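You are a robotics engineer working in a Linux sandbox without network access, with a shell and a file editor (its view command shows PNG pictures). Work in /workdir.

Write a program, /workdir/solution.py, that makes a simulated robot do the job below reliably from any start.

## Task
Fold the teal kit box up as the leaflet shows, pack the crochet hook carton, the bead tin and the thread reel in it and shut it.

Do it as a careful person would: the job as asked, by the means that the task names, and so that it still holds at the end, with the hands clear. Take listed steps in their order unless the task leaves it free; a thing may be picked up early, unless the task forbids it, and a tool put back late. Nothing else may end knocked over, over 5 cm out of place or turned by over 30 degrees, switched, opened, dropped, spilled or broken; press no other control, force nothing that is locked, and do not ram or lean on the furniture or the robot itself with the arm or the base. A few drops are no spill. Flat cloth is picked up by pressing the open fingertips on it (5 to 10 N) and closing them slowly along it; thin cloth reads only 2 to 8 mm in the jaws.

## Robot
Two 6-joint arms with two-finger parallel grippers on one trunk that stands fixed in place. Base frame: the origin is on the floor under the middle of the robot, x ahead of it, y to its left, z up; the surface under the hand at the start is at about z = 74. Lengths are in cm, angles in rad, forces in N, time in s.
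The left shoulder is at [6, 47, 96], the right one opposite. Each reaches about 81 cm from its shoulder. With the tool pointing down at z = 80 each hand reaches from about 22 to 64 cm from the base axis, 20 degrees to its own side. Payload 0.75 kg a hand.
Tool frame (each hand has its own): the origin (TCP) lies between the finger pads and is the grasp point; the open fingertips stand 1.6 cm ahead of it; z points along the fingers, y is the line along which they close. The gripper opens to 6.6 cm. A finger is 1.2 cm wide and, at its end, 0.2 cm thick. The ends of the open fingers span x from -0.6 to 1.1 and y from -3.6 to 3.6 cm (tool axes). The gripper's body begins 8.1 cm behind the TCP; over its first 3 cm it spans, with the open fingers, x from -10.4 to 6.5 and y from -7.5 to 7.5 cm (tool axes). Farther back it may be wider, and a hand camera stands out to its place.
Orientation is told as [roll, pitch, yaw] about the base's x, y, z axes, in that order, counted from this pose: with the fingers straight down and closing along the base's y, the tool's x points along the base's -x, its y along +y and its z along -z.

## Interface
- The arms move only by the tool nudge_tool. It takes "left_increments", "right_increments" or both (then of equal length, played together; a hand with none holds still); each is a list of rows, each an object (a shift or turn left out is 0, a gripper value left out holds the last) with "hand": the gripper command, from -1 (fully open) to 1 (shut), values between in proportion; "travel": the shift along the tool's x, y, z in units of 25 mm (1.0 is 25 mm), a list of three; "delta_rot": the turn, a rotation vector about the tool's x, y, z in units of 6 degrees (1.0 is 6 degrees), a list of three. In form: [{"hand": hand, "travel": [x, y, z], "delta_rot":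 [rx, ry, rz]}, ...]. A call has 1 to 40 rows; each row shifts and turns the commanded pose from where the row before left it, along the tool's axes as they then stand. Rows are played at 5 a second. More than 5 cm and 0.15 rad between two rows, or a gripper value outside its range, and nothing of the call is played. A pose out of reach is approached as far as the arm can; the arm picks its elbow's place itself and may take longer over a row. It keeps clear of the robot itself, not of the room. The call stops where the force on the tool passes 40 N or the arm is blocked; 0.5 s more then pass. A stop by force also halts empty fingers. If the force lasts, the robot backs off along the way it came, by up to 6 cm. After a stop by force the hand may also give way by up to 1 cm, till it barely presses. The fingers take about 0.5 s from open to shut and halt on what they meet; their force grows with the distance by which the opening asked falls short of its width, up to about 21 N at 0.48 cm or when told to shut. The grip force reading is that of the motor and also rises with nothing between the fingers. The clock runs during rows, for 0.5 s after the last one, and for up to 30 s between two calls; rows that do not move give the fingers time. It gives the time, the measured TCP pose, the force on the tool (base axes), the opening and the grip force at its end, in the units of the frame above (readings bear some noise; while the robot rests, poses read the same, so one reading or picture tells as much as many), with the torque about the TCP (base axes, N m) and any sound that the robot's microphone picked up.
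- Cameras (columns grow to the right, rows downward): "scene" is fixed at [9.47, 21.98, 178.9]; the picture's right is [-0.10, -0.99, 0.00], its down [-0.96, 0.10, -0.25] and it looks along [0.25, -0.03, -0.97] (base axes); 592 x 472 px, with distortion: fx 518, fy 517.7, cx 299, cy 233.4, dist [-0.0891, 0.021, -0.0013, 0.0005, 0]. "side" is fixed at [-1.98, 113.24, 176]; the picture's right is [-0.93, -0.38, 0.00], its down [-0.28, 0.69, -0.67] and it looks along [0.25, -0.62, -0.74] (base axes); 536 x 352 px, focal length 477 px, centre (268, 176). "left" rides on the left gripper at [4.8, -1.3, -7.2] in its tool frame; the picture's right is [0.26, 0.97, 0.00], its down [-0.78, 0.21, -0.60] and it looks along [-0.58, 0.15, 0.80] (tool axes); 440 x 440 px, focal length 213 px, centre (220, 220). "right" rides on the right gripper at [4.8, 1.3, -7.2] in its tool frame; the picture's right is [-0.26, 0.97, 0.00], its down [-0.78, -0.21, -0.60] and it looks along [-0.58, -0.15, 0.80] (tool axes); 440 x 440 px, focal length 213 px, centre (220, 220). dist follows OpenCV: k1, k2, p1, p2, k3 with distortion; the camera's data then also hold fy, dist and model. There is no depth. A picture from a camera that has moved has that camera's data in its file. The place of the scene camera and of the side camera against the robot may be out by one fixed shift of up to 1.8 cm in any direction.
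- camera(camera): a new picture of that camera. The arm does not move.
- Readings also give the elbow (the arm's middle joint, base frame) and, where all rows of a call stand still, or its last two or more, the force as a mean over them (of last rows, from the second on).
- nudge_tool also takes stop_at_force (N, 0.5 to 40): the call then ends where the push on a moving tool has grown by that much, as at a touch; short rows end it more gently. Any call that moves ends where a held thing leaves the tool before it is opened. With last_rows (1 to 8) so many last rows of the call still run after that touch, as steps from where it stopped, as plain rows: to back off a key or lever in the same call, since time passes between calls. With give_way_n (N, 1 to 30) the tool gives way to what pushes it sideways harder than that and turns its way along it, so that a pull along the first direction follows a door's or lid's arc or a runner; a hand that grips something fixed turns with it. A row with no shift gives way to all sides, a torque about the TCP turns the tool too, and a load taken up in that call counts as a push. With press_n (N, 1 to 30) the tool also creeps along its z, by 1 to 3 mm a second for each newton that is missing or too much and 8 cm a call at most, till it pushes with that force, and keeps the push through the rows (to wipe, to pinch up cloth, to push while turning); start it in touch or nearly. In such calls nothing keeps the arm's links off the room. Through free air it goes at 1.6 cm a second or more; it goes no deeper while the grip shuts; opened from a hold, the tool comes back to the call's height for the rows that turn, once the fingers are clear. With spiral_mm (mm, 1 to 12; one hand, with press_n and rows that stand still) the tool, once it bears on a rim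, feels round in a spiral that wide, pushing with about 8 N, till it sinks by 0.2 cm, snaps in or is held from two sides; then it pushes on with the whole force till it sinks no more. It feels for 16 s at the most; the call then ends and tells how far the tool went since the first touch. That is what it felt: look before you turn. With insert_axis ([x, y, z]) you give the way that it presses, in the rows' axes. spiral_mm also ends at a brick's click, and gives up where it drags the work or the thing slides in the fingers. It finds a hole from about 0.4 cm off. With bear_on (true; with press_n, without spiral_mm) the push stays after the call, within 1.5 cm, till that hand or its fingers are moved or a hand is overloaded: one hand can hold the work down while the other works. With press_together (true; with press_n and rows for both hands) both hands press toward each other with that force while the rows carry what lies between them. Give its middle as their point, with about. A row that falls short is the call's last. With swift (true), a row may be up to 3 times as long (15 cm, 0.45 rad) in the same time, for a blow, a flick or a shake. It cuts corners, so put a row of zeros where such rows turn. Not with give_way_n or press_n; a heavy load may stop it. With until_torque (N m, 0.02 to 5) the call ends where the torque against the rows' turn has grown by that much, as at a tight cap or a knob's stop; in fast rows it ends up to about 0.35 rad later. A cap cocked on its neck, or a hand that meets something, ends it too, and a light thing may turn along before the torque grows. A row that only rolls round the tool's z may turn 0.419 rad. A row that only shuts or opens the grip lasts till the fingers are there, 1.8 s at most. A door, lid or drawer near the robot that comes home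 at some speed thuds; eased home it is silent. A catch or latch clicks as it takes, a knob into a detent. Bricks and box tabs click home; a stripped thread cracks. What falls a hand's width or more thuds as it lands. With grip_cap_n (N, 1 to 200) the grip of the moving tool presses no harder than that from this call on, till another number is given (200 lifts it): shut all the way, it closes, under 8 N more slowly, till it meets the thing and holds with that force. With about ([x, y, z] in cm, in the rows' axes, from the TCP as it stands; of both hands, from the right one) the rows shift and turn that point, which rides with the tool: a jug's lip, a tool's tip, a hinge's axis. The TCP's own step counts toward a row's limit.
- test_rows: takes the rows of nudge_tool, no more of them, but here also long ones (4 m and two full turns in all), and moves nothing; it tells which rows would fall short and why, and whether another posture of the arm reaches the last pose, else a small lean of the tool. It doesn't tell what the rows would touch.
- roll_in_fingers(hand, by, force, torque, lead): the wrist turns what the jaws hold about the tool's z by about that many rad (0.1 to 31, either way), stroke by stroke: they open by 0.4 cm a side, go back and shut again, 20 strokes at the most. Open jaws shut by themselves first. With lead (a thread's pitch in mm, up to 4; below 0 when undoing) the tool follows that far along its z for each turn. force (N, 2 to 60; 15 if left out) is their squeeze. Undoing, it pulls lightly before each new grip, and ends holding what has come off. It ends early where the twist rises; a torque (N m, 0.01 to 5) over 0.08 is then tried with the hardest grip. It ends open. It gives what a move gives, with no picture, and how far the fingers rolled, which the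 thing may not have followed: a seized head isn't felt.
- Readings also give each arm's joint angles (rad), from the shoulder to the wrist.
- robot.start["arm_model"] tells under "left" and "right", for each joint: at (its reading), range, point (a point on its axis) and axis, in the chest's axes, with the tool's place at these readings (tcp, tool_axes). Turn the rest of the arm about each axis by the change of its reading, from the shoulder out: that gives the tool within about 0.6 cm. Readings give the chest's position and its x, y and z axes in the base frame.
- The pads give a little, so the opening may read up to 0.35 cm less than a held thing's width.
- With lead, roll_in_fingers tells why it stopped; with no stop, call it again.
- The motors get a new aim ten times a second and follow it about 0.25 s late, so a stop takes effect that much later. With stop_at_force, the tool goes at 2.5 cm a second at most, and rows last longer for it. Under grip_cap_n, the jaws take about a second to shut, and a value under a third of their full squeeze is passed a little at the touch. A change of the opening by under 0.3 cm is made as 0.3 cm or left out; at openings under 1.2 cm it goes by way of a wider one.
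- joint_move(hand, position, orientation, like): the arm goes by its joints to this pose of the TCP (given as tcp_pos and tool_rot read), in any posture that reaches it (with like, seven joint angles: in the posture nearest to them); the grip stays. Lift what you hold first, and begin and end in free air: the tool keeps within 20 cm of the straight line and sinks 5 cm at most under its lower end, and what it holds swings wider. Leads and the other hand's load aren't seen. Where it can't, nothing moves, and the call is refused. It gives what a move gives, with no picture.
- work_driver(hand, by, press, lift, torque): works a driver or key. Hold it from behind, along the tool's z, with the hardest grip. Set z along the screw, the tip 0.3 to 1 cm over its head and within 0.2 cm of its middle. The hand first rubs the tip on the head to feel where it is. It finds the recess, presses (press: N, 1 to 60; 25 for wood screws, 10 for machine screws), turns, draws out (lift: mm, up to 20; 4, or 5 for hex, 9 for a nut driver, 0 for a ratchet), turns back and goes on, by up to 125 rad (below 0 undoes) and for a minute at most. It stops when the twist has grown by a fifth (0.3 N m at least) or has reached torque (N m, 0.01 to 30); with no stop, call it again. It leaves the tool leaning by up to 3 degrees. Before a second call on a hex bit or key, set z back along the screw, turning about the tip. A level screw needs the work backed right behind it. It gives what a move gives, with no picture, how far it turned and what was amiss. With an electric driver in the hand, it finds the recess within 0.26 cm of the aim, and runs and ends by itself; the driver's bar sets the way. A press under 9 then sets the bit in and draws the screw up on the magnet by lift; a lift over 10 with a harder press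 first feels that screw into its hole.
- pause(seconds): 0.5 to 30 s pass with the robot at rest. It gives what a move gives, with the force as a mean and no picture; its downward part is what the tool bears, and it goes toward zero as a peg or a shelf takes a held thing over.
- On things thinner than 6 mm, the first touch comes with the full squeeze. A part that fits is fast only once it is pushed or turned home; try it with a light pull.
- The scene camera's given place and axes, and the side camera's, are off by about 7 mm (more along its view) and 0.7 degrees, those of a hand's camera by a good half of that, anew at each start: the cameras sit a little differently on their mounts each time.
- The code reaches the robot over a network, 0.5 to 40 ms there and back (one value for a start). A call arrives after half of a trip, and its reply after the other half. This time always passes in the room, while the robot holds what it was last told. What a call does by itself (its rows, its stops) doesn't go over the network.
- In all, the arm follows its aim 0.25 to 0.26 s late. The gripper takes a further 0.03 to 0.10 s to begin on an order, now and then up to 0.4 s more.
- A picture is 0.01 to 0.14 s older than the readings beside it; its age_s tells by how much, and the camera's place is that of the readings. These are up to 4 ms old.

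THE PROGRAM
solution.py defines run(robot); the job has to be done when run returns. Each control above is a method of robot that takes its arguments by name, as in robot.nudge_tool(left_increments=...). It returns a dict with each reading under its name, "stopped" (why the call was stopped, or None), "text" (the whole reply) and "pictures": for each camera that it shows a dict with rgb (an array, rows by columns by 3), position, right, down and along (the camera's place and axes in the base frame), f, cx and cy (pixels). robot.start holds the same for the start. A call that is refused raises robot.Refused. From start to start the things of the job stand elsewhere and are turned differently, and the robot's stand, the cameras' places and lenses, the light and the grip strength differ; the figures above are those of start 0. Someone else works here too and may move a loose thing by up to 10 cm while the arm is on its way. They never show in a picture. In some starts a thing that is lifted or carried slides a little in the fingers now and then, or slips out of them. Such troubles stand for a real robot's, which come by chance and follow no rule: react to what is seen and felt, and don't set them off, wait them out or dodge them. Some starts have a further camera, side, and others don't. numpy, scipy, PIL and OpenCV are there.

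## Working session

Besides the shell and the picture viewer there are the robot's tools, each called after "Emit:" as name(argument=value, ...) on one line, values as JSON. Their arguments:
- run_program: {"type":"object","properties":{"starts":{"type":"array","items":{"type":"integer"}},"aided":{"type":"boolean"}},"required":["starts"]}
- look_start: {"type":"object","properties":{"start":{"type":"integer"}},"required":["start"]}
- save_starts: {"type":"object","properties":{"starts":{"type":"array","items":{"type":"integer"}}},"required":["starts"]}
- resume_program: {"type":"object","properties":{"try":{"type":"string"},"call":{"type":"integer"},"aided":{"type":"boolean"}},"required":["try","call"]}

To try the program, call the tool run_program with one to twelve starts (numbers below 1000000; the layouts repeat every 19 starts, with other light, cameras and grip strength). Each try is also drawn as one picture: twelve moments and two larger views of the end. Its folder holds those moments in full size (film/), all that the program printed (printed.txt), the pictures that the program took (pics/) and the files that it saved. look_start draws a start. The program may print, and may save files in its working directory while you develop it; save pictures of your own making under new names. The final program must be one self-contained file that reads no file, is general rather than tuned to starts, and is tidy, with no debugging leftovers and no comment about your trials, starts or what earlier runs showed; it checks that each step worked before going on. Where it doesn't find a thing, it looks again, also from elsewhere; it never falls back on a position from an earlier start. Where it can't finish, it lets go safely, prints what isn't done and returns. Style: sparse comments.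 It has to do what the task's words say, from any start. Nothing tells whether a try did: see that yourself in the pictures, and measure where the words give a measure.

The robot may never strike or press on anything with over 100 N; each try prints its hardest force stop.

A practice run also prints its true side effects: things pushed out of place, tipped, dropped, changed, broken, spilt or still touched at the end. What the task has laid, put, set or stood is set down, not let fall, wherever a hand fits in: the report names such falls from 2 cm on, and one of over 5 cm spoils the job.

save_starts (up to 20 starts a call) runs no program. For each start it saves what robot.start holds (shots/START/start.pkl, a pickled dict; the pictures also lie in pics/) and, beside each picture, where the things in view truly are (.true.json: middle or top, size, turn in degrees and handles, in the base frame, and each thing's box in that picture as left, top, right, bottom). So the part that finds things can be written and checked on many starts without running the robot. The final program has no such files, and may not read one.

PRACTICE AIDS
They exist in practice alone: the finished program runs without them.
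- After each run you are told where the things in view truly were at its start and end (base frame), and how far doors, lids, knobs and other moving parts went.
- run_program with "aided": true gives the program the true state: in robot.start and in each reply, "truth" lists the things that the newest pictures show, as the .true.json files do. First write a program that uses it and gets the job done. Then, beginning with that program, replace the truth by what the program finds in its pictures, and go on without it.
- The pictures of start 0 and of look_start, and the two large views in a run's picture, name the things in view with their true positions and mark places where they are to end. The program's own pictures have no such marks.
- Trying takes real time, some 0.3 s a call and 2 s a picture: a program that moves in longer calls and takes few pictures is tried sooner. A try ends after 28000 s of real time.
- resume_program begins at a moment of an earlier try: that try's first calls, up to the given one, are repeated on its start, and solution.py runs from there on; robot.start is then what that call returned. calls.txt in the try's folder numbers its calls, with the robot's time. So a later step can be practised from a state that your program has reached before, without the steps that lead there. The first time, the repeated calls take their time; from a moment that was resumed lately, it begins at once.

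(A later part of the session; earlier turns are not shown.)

```bash
cd /workdir && cut -c1-170 runs/050_start4/trace.txt | grep -v "\. travel" | awk '$1>=52 && $1<=66 || $1>=88 && $1<=300' | grep -v "\. lever_up" | head -130
```

```text
 52   . carry  R4 (-1.21 -26.47 0.59) g6.60/0 F[2, 4, 4]  box [43.5, 23.8, 74.1] -20.0 t0
 53   . carry  R1 (-1.22 -26.55 0.44) g4.79/10 F[0, -1, 5]  box [43.5, 23.8, 74.1] -20.0 t0
 54   . carry  R15 (6.09 -48.05 2.91) g4.79/10 F[2, 3, 5]  box [43.5, 23.8, 74.1] -20.0 t0
 55   . carry  R4 (6.30 -47.62 0.51) g4.79/10 F[-6, -4, 5]  box [43.5, 23.8, 74.1] -20.0 t0
 56   . carry  R1 (6.28 -47.58 0.41) g5.88/0 F[-8, -7, 4]  box [43.5, 23.8, 74.1] -20.0 t0
 57   . carry  R5 (6.26 -47.81 7.58) g5.88/0 F[-2, -1, -8]  box [43.5, 23.8, 74.1] -20.0 t0
 57 carry right reel Spot(xy=array([51., -3.]), heading=0)
 59   THINGS r reel [46.9 -2.9] h90 [ 0.1 -0.6]
 61   . carry  R4 (12.30 -23.11 0.70) g6.18/0 F[-12, -14, 5]  box [43.5, 23.8, 74.1] -20.0 t0
 62   . carry  R1 (12.34 -22.88 0.73) g0.00/19 F[-9, -9, 3]  box [43.5, 23.8, 74.1] -20.0 t0
 63   . carry  R1 (12.34 -22.88 0.72) g5.17/0 F[-10, -9, 2]  box [43.5, 23.8, 74.1] -20.0 t0
 64   . carry  R5 (12.37 -23.29 7.54) g5.17/0 F[-1, -2, -7]  box [43.5, 23.8, 74.1] -20.0 t0
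 64 SETBACK carry the reel did not stay in the grip
 65   .   L4 (-21.03 13.92 22.45) g6.60/0 F[4, 0, 1]  box [43.5, 23.8, 74.1] -20.0 t0
 66   .   R3 (12.45 -23.24 8.40) g6.58/0 F[-2, -1, -8]  box [43.5, 23.8, 74.1] -20.0 t0
 66 find_things
 88   . carry  R5 (24.45 -45.54 7.30) g5.19/0 F[-2, 0, -7]  box [43.5, 23.8, 74.1] -20.0 t0
 88 -- calls 51  box [43.5, 23.8, 74.1] -20.0 t0
 88 == 2 fold one side
 91   SEE l q0.01 0.00 0 (43.5 23.1 -20) d(-0.02 -0.67 -0.0) 
 91 lever_up near side
101   SEE l q0.00 0.00 4 (43.9 22.8 -20) d(-0.37 -0.53 0.1) ns -6~3[0] nfe 3~2[0] nbe -0~8[0]
101 lever_up near side
112   SEE l q0.00 0.00 4 (44.3 22.5 -20) d(-0.37 -0.55 0.6) ns 21~3[19] nfe 1~2[0] nbe 1~9[0]
112 lever_up near side
119   SEE l q0.00 0.00 2 (44.5 22.2 -21) d(-0.29 -0.57 -0.1) ns 38~2[35] nfe 0~2[0] nbe 1~12[0]
119 lever_up near side
129   SEE l q0.00 0.00 3 (44.6 22.0 -21) d(-0.73 -0.42 0.9) ns 83~2[76] nfe 3~5[0] nbe 1~14[0]
131   SEE l q0.00 0.00 8 (45.0 21.9 -22) d(-0.30 -0.54 0.4) ns 78~1[76] nfe 1~1[0] nbe 1~2[0]
131 overbend near side 1.6
133   . overbend  L11 (-7.76 0.77 0.13) g6.60/0 F[7, -6, 19] ns=76 box [45.3, 22.4, 74.1] -22.0 t0
134   . overbend  L23 (-4.44 0.88 0.80) g1.27/5 F[11, -6, 4] ns=152 nfe=-26 nbe=-27 ffe=1 box [46.5, 22.2, 74.1] -21.0 t0 >> stopped in row 20 (left hand): the force on t
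135   . overbend  L7 (-4.44 0.89 0.60) g1.44/1 F[8, -6, 26] ns=155 nfe=-46 nbe=-45 ffe=1 box [46.5, 22.2, 74.1] -21.0 t0
136   . overbend  L14 (-7.76 0.21 7.63) g6.60/0 F[0, 0, -7] ns=87 nfe=-19 nbe=-19 box [46.5, 21.9, 74.1] -21.0 t0
137   SEE l q0.03 0.04 9 (45.6 21.8 -23) d(-0.91 -0.14 -1.9) ns 81~2[87] nfe 3~2[-19] nbe 1~8[-19]
139   SEE l q0.02 0.04 32 (45.7 21.7 -22) d(-0.78 -0.16 -0.7) ns 84~1[87] nfe -2~1[-19] nbe -16~1[-19]
139 overbend near side 1.35
141   . overbend  L11 (-7.74 0.86 0.21) g6.58/0 F[3, -3, 22] ns=87 nfe=-19 nbe=-19 box [46.5, 22.0, 74.1] -21.0 t0
142   . overbend  L23 (-4.30 1.16 0.67) g1.36/0 F[-22, 8, 29] fw=1 ns=155 nfe=-47 nbe=-47 box [47.4, 22.2, 74.1] -20.0 t0
143   . overbend  L14 (-4.44 1.12 0.89) g1.96/0 F[6, -3, 6] fw=1 ns=141 nfe=-21 nbe=-21 box [47.5, 22.2, 74.1] -20.0 t0 >> stopped in row 2 (left hand): the force on the 
144   . overbend  L16 (-7.54 0.68 7.71) g6.60/0 F[-1, 1, -7] ns=90 nfe=-21 nbe=-21 box [47.3, 21.9, 74.1] -20.0 t0
145   SEE l q0.01 0.00 22 (46.9 21.3 -21) d(-0.42 -0.62 -0.5) ns 90~1[90] nfe -18~2[-21] nbe -16~8[-21]
147   SEE l q0.01 0.00 5 (47.0 21.2 -20) d(-0.28 -0.66 -0.0) nbe -21~1[-21]
147 -- calls 59 ns=90 nfe=-21 nbe=-21 box [47.3, 21.9, 74.1] -20.0 t0
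147 == 3 fold the other side
147 slide_box [39.0, 19.0] 1.5
149   . slide_box  L2 (-8.47 4.07 3.32) g4.00/0 F[3, -1, 4] ns=90 nfe=-21 nbe=-21 box [47.3, 21.9, 74.1] -20.0 t0
150   . slide_box  L1 (-8.49 4.08 3.23) g0.09/29 F[-1, 1, 5] ns=90 nfe=-21 nbe=-21 box [47.3, 21.9, 74.1] -20.0 t0
151   . slide_box  L13 (-16.28 -3.88 3.48) g0.09/28 F[8, -7, -6] ns=89 nfe=-21 nbe=-21 box [39.1, 19.7, 74.2] 0.0 t1
152   . slide_box  L6 (-16.19 -4.01 9.40) g3.99/0 F[-1, 2, -8] ns=89 nfe=-21 nbe=-21 box [39.1, 19.7, 74.1] 0.0 t0
154   SEE l q0.00 0.00 0 (39.0 19.0 -0) d(-0.07 -0.67 -0.3) ns 89~1[89]
156   SEE l q0.00 0.00 0 (39.0 19.1 -0) d(-0.12 -0.60 -0.2) 
156 lever_up far side
167   SEE l q0.00 0.00 2 (38.8 19.0 1) d(-0.10 -0.62 -0.3) fs 1~4[6] ffe 3~3[0] fbe -4~8[0]
169   SEE l q0.00 0.00 2 (38.7 19.0 1) d(-0.16 -0.61 -0.2) fs 5~2[6] ffe 1~2[0] fbe -0~4[0]
169 lever_up far side
179   SEE l q0.00 0.00 8 (38.1 18.8 2) d(0.18 -0.68 -0.9) fs -2~5[12] ffe 6~3[0] fbe -2~8[0]
181   SEE l q0.00 0.00 6 (37.9 18.9 2) d(-0.04 -0.57 -0.6) fs 8~2[12] ffe 2~2[0] fbe 1~3[0]
181 lever_up far side
192   SEE l q0.00 0.00 10 (37.1 18.8 4) d(0.16 -0.62 -0.5) fs 23~3[19] ffe -0~2[0] fbe 6~8[0]
192 lever_up far side
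199   SEE l q0.00 0.00 7 (36.3 18.8 4) d(0.51 -0.71 -0.3) fs 39~2[29] ffe -1~2[0] fbe 8~11[0]
199 lever_up far side
208   SEE l q0.00 0.00 2 (36.0 18.8 4) d(0.55 -0.68 -0.7) fs 79~1[73] ffe 1~2[-1] fbe 8~13[-1]
210   SEE l q0.01 0.06 11 (35.9 19.2 4) d(0.45 -0.31 -0.9) fbe -2~2[-1]
210 overbend far side 1.6
212   . overbend  L11 (7.58 2.43 0.05) g6.51/0 F[4, 1, 19] ns=88 nbe=-21 fs=73 ffe=-1 fbe=-1 box [35.5, 19.5, 74.1] 5.0 t0
213   . overbend  L23 (4.95 2.46 0.74) g1.68/2 F[0, -1, 3] fw=1 ns=88 nfe=-21 nbe=-21 fs=147 ffe=-26 fbe=-26 box [35.1, 19.6, 74.1] 5.0 t0 >> stopped in row 21 (left hand
214   . overbend  L6 (4.89 2.45 0.71) g1.60/2 F[2, -2, 3] fw=1 ns=87 nfe=-21 nbe=-21 fs=146 ffe=-23 fbe=-23 box [34.8, 19.6, 74.1] 5.0 t0 >> stopped in row 6 (left hand):
215   . overbend  L4 (4.70 2.43 0.61) g1.51/0 F[10, -2, 22] fw=1 ns=87 nfe=-21 nbe=-21 fs=148 ffe=-24 fbe=-24 box [34.6, 19.6, 74.1] 5.0 t0
216   . overbend  L14 (7.41 1.90 7.26) g6.60/0 F[-1, 1, -7] ns=87 nbe=-21 fs=84 ffe=-10 fbe=-10 box [34.5, 19.2, 74.1] 4.0 t0
217   SEE l q0.01 0.01 6 (35.8 18.9 4) d(1.33 -0.27 -0.4) fs 100~0[84] ffe 14~3[-10] fbe -0~5[-10]
219   BLIND l q0.03 0.47 23 (35.8 18.9 4) d(1.33 -0.27 -0.4) ffe 14~3[-10] fbe -0~5[-10]
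219   BLIND l q0.02 0.47 30 (35.8 18.9 4) d(1.33 -0.27 -0.4) ffe 14~3[-10] fbe -0~5[-10]
221   SEE l q0.01 0.09 2 (34.8 18.4 3) d(0.35 -0.82 -0.8) ffe 13~3[-10] fbe -4~2[-10]
221 -- calls 74 ns=87 nfe=-21 nbe=-21 fs=84 ffe=-10 fbe=-10 box [34.5, 19.2, 74.1] 4.0 t0
221 == 4 crease the inner wall
221 slide_box [39.0, 19.0] 2.5
223   . slide_box  L2 (-8.83 4.14 3.24) g4.00/0 F[1, -2, 5] ns=87 nfe=-21 nbe=-21 fs=84 fbe=-10 box [34.5, 19.2, 74.1] 4.0 t0
224   . slide_box  L1 (-8.85 4.14 3.15) g0.09/29 F[0, -1, 6] ns=89 nfe=-21 nbe=-21 fs=84 fbe=-10 box [34.8, 19.1, 74.1] 4.0 t0
225   . slide_box  L7 (-4.32 5.12 3.34) g0.09/29 F[-7, 7, 2] ns=89 nfe=-21 nbe=-21 fs=84 fbe=-10 box [39.0, 19.8, 74.2] 0.0 t1
226   . slide_box  L6 (-4.11 5.19 9.32) g3.99/0 F[-1, 0, -7] ns=89 nfe=-21 nbe=-21 fs=84 ffe=-10 fbe=-10 box [39.0, 19.8, 74.1] 0.0 t0
228   BLIND l q0.02 0.31 15 (39.0 19.0 0) d(0.00 -0.80 0.0) ns 89~2[89] ffe 13~3[-10]
228   BLIND l q0.01 0.31 15 (39.0 19.0 0) d(0.00 -0.80 0.0) ns 89~2[89] ffe 13~3[-10]
230   BLIND l q0.02 0.22 15 (39.0 19.0 0) d(0.00 -0.80 0.0) ns 89~2[89] ffe 13~3[-10]
230   BLIND l q0.02 0.21 15 (39.0 19.0 0) d(0.00 -0.80 0.0) ns 89~2[89] ffe 13~3[-10]
232   SEE l q0.01 0.09 26 (39.4 19.1 2) d(0.42 -0.68 2.4) ns 80~1[89] ffe 13~3[-10]
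234   BLIND l q0.02 0.20 25 (39.4 19.1 2) d(0.42 -0.68 2.4) ffe 13~3[-10]
234   BLIND l q0.02 0.19 8 (39.4 19.1 2) d(0.42 -0.68 2.4) ffe 13~3[-10]
236   SEE l q0.01 0.01 3 (39.4 19.0 -2) d(0.41 -0.85 -2.1) ffe 11~2[-10]
236 lever_up inner
245   BLIND l q0.01 0.11 49 (39.4 19.0 -2) d(0.21 -1.15 -1.1) t 0~4[1] iw 10~30[-1]
245   SEE l q0.01 0.11 44 (39.0 19.0 -2) d(-0.20 -1.13 -1.4) t -1~4[1] iw -12~4[-1]
245 lever_up inner
254   SEE l q0.02 0.12 38 (39.2 19.3 -4) d(-0.40 -0.82 -1.2) t -0~5[0] iw -3~6[12]
256   BLIND l q0.02 0.22 35 (39.2 19.3 -4) d(-0.40 -0.82 -1.2) t -0~5[0] iw -3~6[12]
256   BLIND l q0.02 0.18 8 (39.2 19.3 -4) d(-0.40 -0.82 -1.2) t -0~5[0] iw -3~6[12]
258   SEE l q0.02 0.01 3 (39.8 18.9 -6) d(0.19 -1.21 -2.6) t 1~4[0] iw -1~5[12]
258 lever_up inner
271   SEE l q0.02 0.13 22 (39.7 19.2 -5) d(-0.09 -0.89 -1.4) t -3~4[1] iw 32~5[30]
273   BLIND l q0.02 0.24 19 (39.7 19.2 -5) d(-0.09 -0.89 -1.4) t -3~4[1] iw 32~5[30]
273   BLIND l q0.02 0.20 2 (39.7 19.2 -5) d(-0.09 -0.89 -1.4) t -3~4[1] iw 32~5[30]
275   SEE l q0.02 0.00 1 (40.1 19.2 -6) d(0.32 -0.86 -2.1) t -3~4[1] iw 32~5[30]
275 -- calls 54 t=1 iw=30 ns=89 nfe=-21 nbe=-21 fs=84 ffe=-10 fbe=-10 box [39.8, 20.1, 74.1] -4.0 t0
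275 == 5 move the box
275 find_things
278   THINGS r reel [ 51.1 -28.2] h45 [ 0.1 -0.8] carton [ 51.5 -14.9] h90 [ 0.3 -0.7] tin UNSEEN
280   THINGS r tin UNSEEN
282   THINGS r tin UNSEEN
285   THINGS l tin UNSEEN
288   THINGS r tin [ 33.3 -24. ] h90 [ 0.2 -0.6]
288 slide_box [39.0, 0.0]
291   . slide_box  L2 (-9.46 3.79 3.19) g3.99/0 F[2, -2, 4] t=1 iw=30 ns=89 nfe=-21 nbe=-21 fs=84 fbe=-10 box [39.8, 20.1, 74.1] -4.0 t0
292   . slide_box  L1 (-9.48 3.81 3.10) g0.09/29 F[0, 0, 6] t=1 iw=30 ns=90 nfe=-21 nbe=-21 fs=84 fbe=-10 box [39.4, 19.9, 74.1] -6.0 t0
293   . slide_box  L19 (-8.11 -16.23 3.31) g0.09/29 F[-6, 13, 2] t=1 iw=30 ns=89 nfe=-21 nbe=-21 fs=84 fbe=-10 box [39.2, 0.8, 74.2] 1.0 t1
294   . slide_box  L6 (-8.03 -16.34 9.38) g3.99/0 F[0, 1, -7] t=1 iw=30 ns=89 nfe=-21 nbe=-21 fs=84 fbe=-10 box [39.2, 0.8, 74.1] 0.0 t0
296   BLIND l q0.02 0.19 10 (39.0 0.0 0) d(-0.20 -0.80 0.0) t -3~4[1] iw 32~5[30] ns 84~2[89]
296   BLIND l q0.02 0.20 12 (39.0 0.0 0) d(-0.20 -0.80 0.0) t -3~4[1] iw 32~5[30] ns 84~2[89]
298   BLIND l q0.02 0.15 12 (39.0 0.0 0) d(-0.20 -0.80 0.0) t -3~4[1] iw 32~5[30] ns 84~2[89]
298   BLIND l q0.02 0.16 11 (39.0 0.0 0) d(-0.20 -0.80 0.0) t -3~4[1] iw 32~5[30] ns 84~2[89]
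300   BLIND l q0.01 0.15 13 (39.0 0.0 0) d(-0.20 -0.80 0.0) t -3~4[1] iw 32~5[30] ns 84~2[89]
300   SEE l q0.01 0.15 11 (40.0 -0.1 3) d(0.76 -0.90 3.3) t -3~4[1] iw 32~5[30] ns 78~1[89]
```

```bash
cd /workdir && cut -c1-190 runs/050_start12/trace.txt | grep -v "\. travel" | awk '$1>=111' | grep -v "\. lever_up" | grep -v "\. slide_box" | head -130
```

```text
111   SEE l q0.01 0.00 18 (42.5 20.7 -27) d(0.08 -0.58 -0.8) nbe -24~1[-25]
111 -- calls 47 ns=90 nfe=-25 nbe=-25 ffe=1 box [42.4, 21.3, 74.1] -26.0 t0
111 == 3 fold the other side
111 slide_box [39.0, 19.0] 1.5
118   SEE l q0.01 0.00 0 (39.1 19.0 -1) d(0.14 -0.43 -0.6) ns 88~1[88]
120   SEE l q0.00 0.00 0 (39.0 18.9 -1) d(-0.03 -0.48 -0.5) 
120 lever_up far side
130   SEE l q0.00 0.00 2 (38.7 18.8 0) d(0.07 -0.48 0.3) fs -4~3[0] ffe 2~3[0] fbe -4~7[0]
130 lever_up far side
140   SEE l q0.00 0.00 2 (38.6 18.7 1) d(0.07 -0.43 -0.7) fs -2~3[0] ffe 2~3[0] fbe -9~8[0]
140 lever_up far side
150   SEE l q0.00 0.00 2 (38.5 18.5 2) d(0.10 -0.35 -0.6) fs -3~3[0] ffe 2~3[0] fbe -11~8[0]
150 lever_up far side
161   SEE l q0.00 0.00 1 (38.5 18.3 3) d(0.04 -0.41 -0.2) fs -1~3[1] ffe 2~3[0] fbe -12~8[0]
161 lever_up far side
171   SEE l q0.00 0.00 5 (38.1 18.1 4) d(0.13 -0.34 -0.8) fs -4~4[3] ffe 4~3[0] fbe -16~8[0]
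171 lever_up far side
182   SEE l q0.00 0.00 6 (37.6 17.9 6) d(0.26 -0.41 -0.5) fs -1~4[7] ffe 5~3[0] fbe -19~9[0]
184   SEE l q0.00 0.00 6 (37.5 17.9 6) d(0.15 -0.40 -0.2) fs 2~3[7] ffe 3~3[0] fbe -5~4[0]
184 lever_up far side
193   SEE l q0.00 0.00 9 (36.8 17.7 7) d(0.17 -0.30 0.1) fs 20~4[18] ffe 1~3[0] fbe -2~8[0]
193 lever_up far side
200   SEE l q0.00 0.00 8 (36.0 17.6 8) d(0.41 -0.33 -0.2) fs 34~2[28] ffe 0~3[0] fbe 8~9[0]
200 lever_up far side
209   SEE l q0.00 0.00 11 (35.1 17.3 9) d(0.45 -0.36 -0.5) fs 76~1[72] ffe 0~1[-0] fbe 9~9[-0]
211   SEE l q0.01 0.00 5 (35.1 17.3 9) d(0.38 -0.38 -0.4) fbe -0~2[-0]
211 overbend far side 1.6
213   . overbend  L11 (7.34 2.01 0.26) g6.51/0 F[10, -5, 23] ns=87 nbe=-25 fs=72 box [34.7, 17.7, 74.1] 9.0 t0
214   . overbend  L23 (4.93 2.26 1.04) g1.65/3 F[-1, 0, 3] ns=87 nfe=-25 nbe=-25 fs=149 ffe=-20 fbe=-20 box [34.4, 17.7, 74.1] 10.0 t0 >> stopped in row 16 (left hand): the force on the tool
215   . overbend  L11 (4.50 2.33 0.77) g1.46/0 F[8, 0, 26] ns=87 nfe=-25 nbe=-25 fs=158 ffe=-61 fbe=-61 box [34.2, 17.7, 74.1] 10.0 t0
216   . overbend  L14 (7.31 1.96 7.25) g6.59/0 F[-2, 2, -8] ns=87 nfe=-25 nbe=-25 fs=87 ffe=-26 fbe=-27 box [33.8, 17.4, 74.1] 10.0 t0
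217   SEE l q0.01 0.12 6 (34.6 17.2 9) d(0.84 -0.17 -0.6) fs 96~1[87] ffe -9~2[-26] fbe 3~7[-27]
219   SEE l q0.01 0.15 18 (34.4 17.4 9) d(0.61 0.01 -0.9) fbe 16~2[-27]
219 -- calls 108 ns=87 nfe=-25 nbe=-25 fs=87 ffe=-26 fbe=-27 box [33.8, 17.4, 74.1] 10.0 t0
219 == 4 crease the inner wall
219 slide_box [39.0, 19.0] 2.5
226   SEE l q0.02 0.08 5 (39.0 19.0 -0) d(0.20 0.07 -0.3) ns 88~1[90]
228   SEE l q0.02 0.05 7 (39.2 18.5 -2) d(0.42 -0.36 -1.5) 
228 lever_up inner
236   SEE l q0.02 0.05 9 (39.1 18.4 -1) d(-0.04 -0.75 -0.3) t -0~4[1] iw 0~5[0]
238   SEE l q0.02 0.05 10 (39.3 18.5 -2) d(0.17 -0.70 -1.0) t -0~3[1] iw 1~5[0]
238 lever_up inner
247   SEE l q0.02 0.05 10 (39.3 18.8 -3) d(-0.09 -0.89 0.2) t -1~5[1] iw 3~6[1]
249   SEE l q0.01 0.04 11 (39.5 18.9 -3) d(0.06 -0.81 -0.4) t -1~5[1] iw 3~6[1]
249 lever_up inner
258   SEE l q0.02 0.03 9 (39.5 19.4 -4) d(-0.23 -0.83 0.1) t -1~6[0] iw 8~7[11]
260   SEE l q0.01 0.03 13 (39.6 19.4 -4) d(-0.10 -0.75 -0.5) t -1~6[0] iw 8~7[11]
260 lever_up inner
269   SEE l q0.02 0.04 11 (39.8 19.8 -6) d(-0.40 -0.88 0.5) t -2~5[0] iw 21~5[20]
271   SEE l q0.01 0.05 18 (40.0 19.9 -6) d(-0.24 -0.80 -0.2) t -4~5[0] iw 22~5[20]
271 lever_up inner
278   SEE l q0.02 0.04 18 (40.2 20.5 -8) d(-0.38 -0.87 1.0) t -4~5[1] iw 34~5[30]
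280   SEE l q0.01 0.04 16 (40.4 20.6 -9) d(-0.22 -0.80 0.3) t -3~5[1] iw 32~5[30]
280 -- calls 61 t=1 iw=30 ns=89 nfe=-25 nbe=-25 fs=87 ffe=-26 fbe=-27 box [40.6, 21.4, 74.1] -9.0 t0
280 == 5 move the box
280 find_things
283   THINGS r carton [ 51.8 -16.1] h90 [ 0.4 -0.4] tin UNSEEN reel [ 51.7 -29.2] h27 [ 0.2 -0.7]
285   THINGS r tin UNSEEN
287   THINGS r tin UNSEEN
290   THINGS l tin UNSEEN
293   THINGS r tin [ 33.4 -24. ] h180 [-0.1 -0.4]
293 slide_box [39.0, 0.0]
301   SEE l q0.02 0.08 4 (39.1 1.2 0) d(0.22 0.15 -0.5) t -3~5[1] iw 32~5[30] ns 87~1[89]
308   SEE l q0.01 0.07 3 (39.3 -0.0 0) d(0.21 0.08 0.3) t -3~4[1] iw 31~4[30] ns 87~1[89]
308 -- calls 28 t=1 iw=30 ns=89 nfe=-25 nbe=-25 fs=86 ffe=-25 fbe=-27 box [39.1, -0.1, 74.1] 0.0 t0
308 == 6 fold the front ears
308 hold_down 0 21 20
310   . hold_down  L7 (-0.64 21.28 0.42) g0.00/25 F[4, -2, 25] ns=89 nfe=-25 nbe=-25 fs=86 fbe=-27 box [39.2, -0.2, 74.1] 0.0 t0
312   SEE r q0.02 0.08 5 (39.4 -0.5 1) d(0.22 -0.35 0.7) t -2~4[1] iw 30~4[30]
312 twist_ear -1
314   . twist_ear  R2 (-10.52 -12.19 3.03) g3.98/0 F[0, 3, 4] t=1 iw=30 ns=89 nfe=-25 nbe=-25 box [39.1, -0.2, 74.1] 0.0 t0
315   . twist_ear  R1 (-10.68 -12.14 2.89) g0.10/33 F[-3, 0, 6] t=1 iw=30 ns=89 nfe=-22 nbe=-25 box [39.2, -0.2, 74.1] 0.0 t0
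316   . twist_ear  R39 (-7.56 -4.17 3.80) g0.19/33 F[-3, 4, -2] fw=1 t=1 iw=30 bw=-15 l=12 ns=78 nfe=157 nbe=-25 box [39.3, -0.4, 74.8] 1.0 t3
317   . twist_ear  R18 (-4.89 -8.83 8.42) g2.50/0 F[0, -1, -7] fw=1 t=1 iw=30 bw=-4 l=3 ns=85 nfe=86 nbe=-25 box [39.1, -0.6, 74.2] 1.0 t1
319   SEE r q0.02 0.06 7 (39.2 -0.9 1) d(0.13 -0.29 -0.3) t -2~4[1] iw 29~4[30] ns 85~1[85] nfe 84~3[86]
319 twist_ear 1
321   . twist_ear  R2 (9.44 -12.10 3.36) g3.97/0 F[2, 2, 5] fw=1 t=1 iw=30 bw=-4 l=3 nbe=-25 fs=87 ffe=-22 box [39.1, -0.6, 74.2] 1.0 t1
322   . twist_ear  R1 (9.43 -12.11 3.20) g0.08/34 F[0, 0, 5] fw=2 t=1 iw=30 bw=-7 l=5 nbe=-25 fs=95 ffe=-18 box [39.1, -0.5, 74.3] 1.0 t2
323   . twist_ear  R35 (6.56 -12.15 3.27) g1.30/33 F[1, 0, 1] fw=2 t=1 iw=30 bw=-1 nbe=-25 fs=94 ffe=-2 box [37.9, -0.3, 74.1] -2.0 t0 >> stopped in row 14 (right hand): the arm was blocked;
324   . twist_ear  L26 (-0.20 22.69 0.40) g0.00/26 F[1, 2, 3] R26 (6.05 -11.77 3.40) g1.34/32 F[2, 2, 2] fw=2 t=1 iw=30 nbe=-25 fs=94 ffe=-2 box [37.7, 0.3, 74.2] -4.0 t0 >> stopped in row 4
325   . twist_ear  L27 (-0.17 22.74 0.40) g0.00/26 F[-3, 2, 4] R27 (6.05 -11.69 3.42) g1.36/33 F[3, 2, 1] fw=2 t=1 iw=30 nbe=-25 fs=96 ffe=-2 box [37.8, 0.4, 74.2] -4.0 t0 >> stopped in row 
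326   . twist_ear  L34 (-0.10 22.79 0.46) g0.00/0 F[-1, 2, 1] R34 (5.80 -11.13 3.13) g0.83/33 F[9, 11, 0] fw=2 t=1 iw=29 bw=-6 l=4 nw=1 nfe=84 nbe=-24 fs=95 ffe=-2 box [40.7, 2.7, 74.3] -17.
327   . twist_ear  L36 (-0.20 22.59 0.40) g0.00/0 F[0, -2, 3] R36 (5.62 -9.81 3.71) g0.24/33 F[10, 17, 0] fw=1 t=1 iw=29 bw=-1 l=1 nfe=84 nbe=-24 fs=80 ffe=38 box [41.5, 2.5, 74.1] -16.0 t0 
328   . twist_ear  L33 (-0.44 22.33 0.37) g0.00/0 F[-2, -1, 28] R33 (5.59 -9.62 9.16) g2.50/0 F[1, 1, -7] fw=1 t=1 iw=29 bw=-4 l=3 nfe=84 nbe=-24 fs=86 ffe=59 box [41.5, 2.1, 74.2] -15.0 t1
330   BLIND r q0.03 0.01 246 (39.2 -0.9 1) d(-2.27 -2.99 15.7) t -2~4[1] iw 29~4[29] nfe 84~3[84] fs 96~4[86] ffe 80~25[59]
330   SEE r q0.01 0.00 14 (41.6 1.6 -15) d(0.11 -0.50 -0.2) t -1~3[1] iw 28~4[29] nfe 83~2[84] fs 88~1[86] ffe 57~3[59]
330 twist_ear 1
332   . twist_ear  R2 (6.30 -11.28 4.00) g3.98/0 F[2, 2, 5] fw=1 t=1 iw=29 bw=-4 l=3 nfe=84 nbe=-24 fs=86 ffe=59 box [41.5, 2.1, 74.2] -15.0 t1
333   . twist_ear  R1 (5.53 -10.56 3.98) g0.13/33 F[0, 7, 3] fw=1 t=1 iw=29 bw=-4 l=3 nfe=84 nbe=-24 fs=85 ffe=54 box [41.4, 2.0, 74.2] -16.0 t1
334   . twist_ear  R33 (7.25 -4.82 4.15) g0.13/33 F[13, 19, -5] fw=3 t=1 iw=29 bw=-14 l=10 nfe=84 nbe=-24 fs=80 ffe=159 fbe=-25 box [41.1, 2.1, 74.6] -16.0 t3
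335   . twist_ear  R18 (5.72 -9.23 9.06) g2.50/0 F[-1, 0, -6] t=1 iw=29 bw=-2 l=2 nfe=84 nbe=-24 fs=88 ffe=86 box [41.5, 2.0, 74.2] -15.0 t0
337   SEE r q0.01 0.00 1 (41.7 1.6 -15) d(0.17 -0.42 -0.2) t -1~3[1] iw 28~4[29] fs 89~1[88] ffe 86~3[86]
339   .   L9 (-7.67 18.32 8.04) g0.00/0 F[-1, 1, -8] bw=-2 l=2 ns=85 nfe=84 nbe=-24 fs=88 fw=1 ffe=86 fbe=-25 box [41.6, 2.0, 74.2] -16.0 t0
339 -- calls 31 t=1 iw=29 bw=-2 l=2 ns=85 nfe=84 nbe=-24 fs=88 fw=1 ffe=86 fbe=-25 box [41.6, 2.0, 74.2] -16.0 t0
339 == 7 lock the front wall
339 hold_down -2 6 30 180 -38
341   . hold_down  L7 (-2.09 6.11 0.41) g0.00/0 F[14, -14, 21] ns=85 nfe=84 nbe=-24 fs=88 fw=1 ffe=86 fbe=-25 box [41.5, 2.1, 74.1] -16.0 t0
341 roll_front_over
343   . roll_front_over  R18 (5.20 -15.07 6.61) g4.00/0 F[-7, -5, 6] t=2 iw=29 ns=85 nfe=84 nbe=-24 fs=88 ffe=86 fbe=-25 box [41.4, 2.2, 74.1] -16.0 t0
344   . roll_front_over  R11 (5.37 -8.65 6.17) g4.61/0 F[-8, -6, 6] t=2 iw=29 ns=85 nfe=84 nbe=-24 fs=88 ffe=86 fbe=-25 box [41.4, 2.3, 74.1] -16.0 t0
345   . roll_front_over  R9 (5.34 -8.26 4.42) g3.39/0 F[-12, -12, 3] t=2 iw=29 ns=85 nfe=84 nbe=-24 fs=88 ffe=86 fbe=-25 box [41.4, 2.3, 74.1] -16.0 t0
346   . roll_front_over  R4 (5.37 -8.67 2.48) g1.90/0 F[-14, -14, 3] t=2 iw=29 ns=85 nfe=84 nbe=-24 fs=88 ffe=86 fbe=-25 box [41.4, 2.3, 74.1] -16.0 t0
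347   . roll_front_over  R4 (5.38 -9.19 2.35) g0.74/4 F[15, 18, 0] t=2 iw=29 ns=85 nfe=84 nbe=-24 fs=86 ffe=67 fbe=-25 box [41.4, 2.3, 74.1] -16.0 t0
348   . roll_front_over  R3 (4.95 -8.83 2.46) g0.30/15 F[5, 11, -1] t=2 iw=29 ns=85 nfe=84 nbe=-24 fs=84 ffe=78 fbe=-25 box [41.1, 2.2, 74.1] -17.0 t0
348 press_home
349   . press_home  L40 (-7.56 -2.61 8.36) g0.00/0 F[2, -3, 5] t=2 iw=29 bw=-1 ns=85 nfe=84 nbe=-24 fs=83 ffe=88 fbe=-25 box [41.5, 1.3, 74.3] -17.0 t0
350   . press_home  L8 (-5.63 -7.30 6.37) g0.00/0 F[-4, 11, 5] t=2 iw=29 bw=-1 ns=85 nfe=84 nbe=-24 fs=83 ffe=88 fbe=-25 box [41.5, 1.3, 74.3] -17.0 t0
351   . press_home  L3 (-5.15 -8.42 5.78) g0.00/0 F[-4, 14, 4] t=2 iw=29 bw=-1 l=1 ns=85 nfe=84 nbe=-24 fs=83 ffe=88 fbe=-25 box [41.5, 1.3, 74.3] -17.0 t0
352   . press_home  L3 (-6.12 -7.53 3.80) g0.00/0 F[0, -1, 7] t=2 iw=29 ns=82 nw=1 nfe=84 nbe=-24 fs=82 ffe=88 fbe=-25 box [41.5, 1.3, 74.3] -17.0 t1
353   . press_home  L2 (-6.83 -7.16 2.55) g0.00/0 F[1, -2, 4] fw=1 t=2 iw=29 bw=-2 ns=62 nw=1 nfe=84 nbe=-12 fs=82 ffe=88 fbe=-25 box [41.5, 1.3, 74.4] -17.0 t1
354   . press_home  L2 (-7.47 -6.53 1.16) g0.00/0 F[0, 0, 3] fw=1 t=2 iw=29 bw=-2 ns=47 nw=1 nfe=84 nbe=-6 fs=82 ffe=88 fbe=-25 box [41.5, 1.3, 74.3] -17.0 t1
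355   . press_home  L2 (-7.89 -6.16 0.35) g0.00/0 F[2, -7, 4] fw=1 t=2 iw=29 bw=-2 ns=39 nw=1 nfe=84 nbe=-4 fs=82 ffe=88 fbe=-25 box [41.5, 1.3, 74.3] -17.0 t1
356   . press_home  L13 (-10.25 -1.49 8.73) g0.00/0 F[3, -12, -6] fw=1 t=2 iw=29 bw=-1 ns=69 nw=1 nfe=82 nbe=-12 fs=82 ffe=89 fbe=-25 box [41.5, 1.2, 74.4] -17.0 t1
357   .   R7 (5.48 -9.37 9.38) g2.98/0 F[0, -2, -7] t=2 iw=29 bw=-2 ns=70 nw=1 nfe=82 nbe=-14 fs=82 ffe=87 fbe=-25 box [41.5, 1.2, 74.2] -17.0 t0
358 -- calls 19 t=2 iw=29 bw=-2 l=1 ns=70 nw=1 nfe=82 nbe=-14 fs=82 fw=1 ffe=87 fbe=-25 box [41.5, 1.2, 74.2] -17.0 t0
359   .   L3 (-23.95 38.43 22.34) g6.54/0 F[8, -1, 4] t=2 iw=29 bw=-2 ns=70 nw=1 nfe=82 nbe=-14 fs=82 ffe=87 fbe=-25 box [41.5, 1.2, 74.2] -17.0 t0
360   .   R3 (6.33 -10.20 10.08) g4.48/0 F[14, 15, -1] t=2 iw=29 bw=-2 ns=70 nw=1 nfe=82 nbe=-14 fs=82 ffe=87 fbe=-25 box [41.5, 1.2, 74.2] -17.0 t0
```

```bash
cd /workdir && nproc && free -g | head -2; ls runs/050_start12/pics | head -5; ls runs/050_start8/pics | grep scene
```

```text
2
               total        used        free      shared  buff/cache   available
Mem:               3           0           3           0           0           3
000_left.json
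000_left.png
000_right.json
000_right.png
000_scene.json
000_scene.json
000_scene.png
004_scene.json
004_scene.png
221_scene.json
221_scene.png
```

View /workdir/runs/050_start12/film.png

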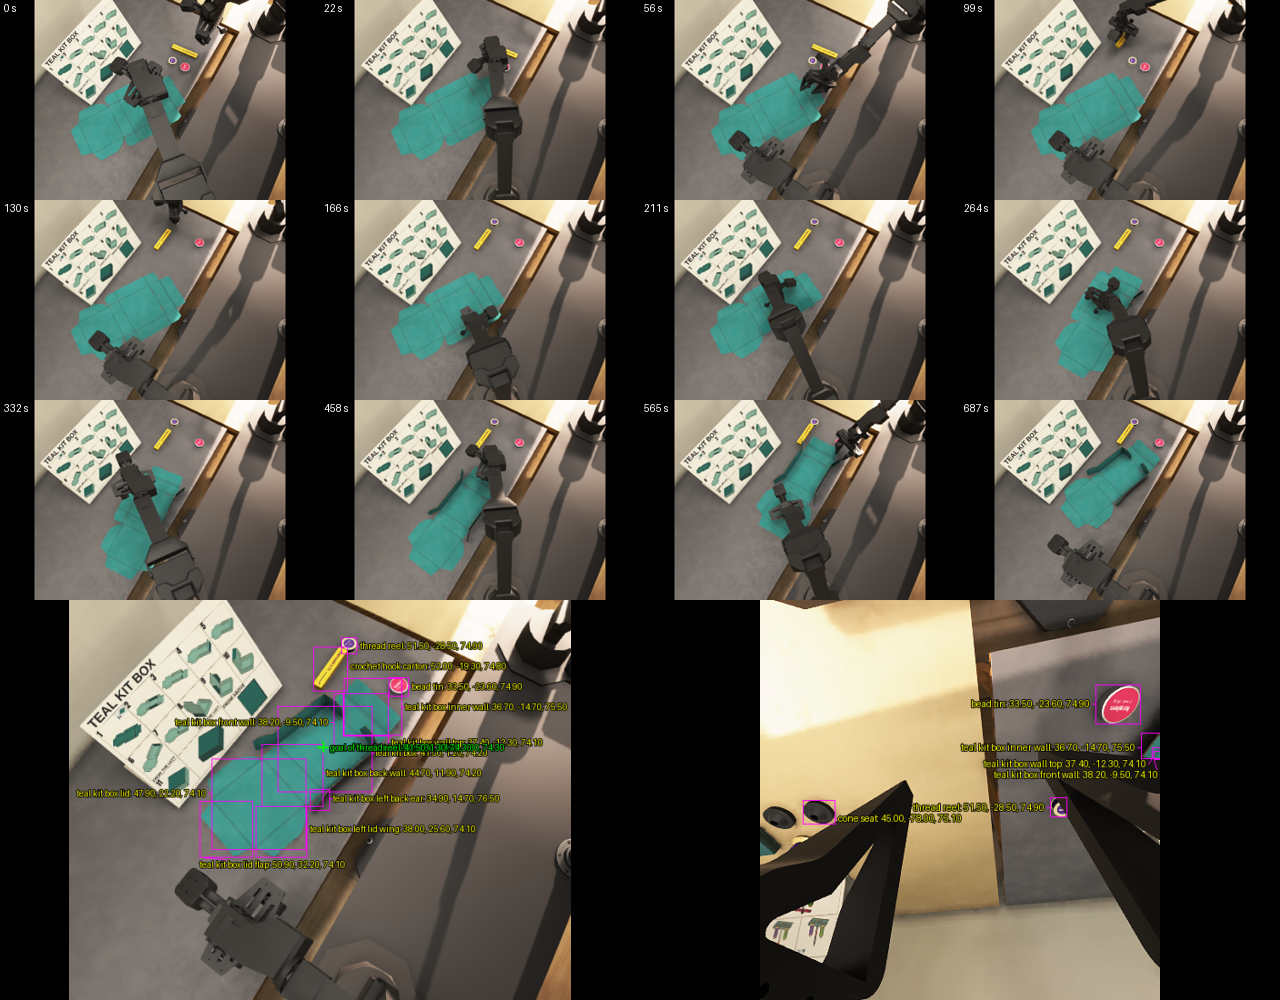

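```bash
cd /workdir && ls runs/050_start*/pics | grep scene.png | head -30; python3 - <<'E'
import cv2,glob,numpy as np
fs=[sorted(glob.glob('runs/050_start%d/pics/*scene.png'%k))[-1] for k in (8,4)]+[sorted(glob.glob('runs/050_start%d/pics/*scene.png'%k))[0] for k in (8,4)]
print(fs)
ims=[cv2.resize(cv2.imread(f)[60:400,100:520],None,fx=2,fy=2,interpolation=cv2.INTER_CUBIC) for f in fs]
cv2.imwrite('v/m.png',np.vstack([np.hstack(ims[:2]),np.hstack(ims[2:])]))
E
```

```text
000_scene.png
004_scene.png
000_scene.png
004_scene.png
000_scene.png
004_scene.png
000_scene.png
004_scene.png
221_scene.png
['runs/050_start8/pics/221_scene.png', 'runs/050_start4/pics/004_scene.png', 'runs/050_start8/pics/000_scene.png', 'runs/050_start4/pics/000_scene.png']
```

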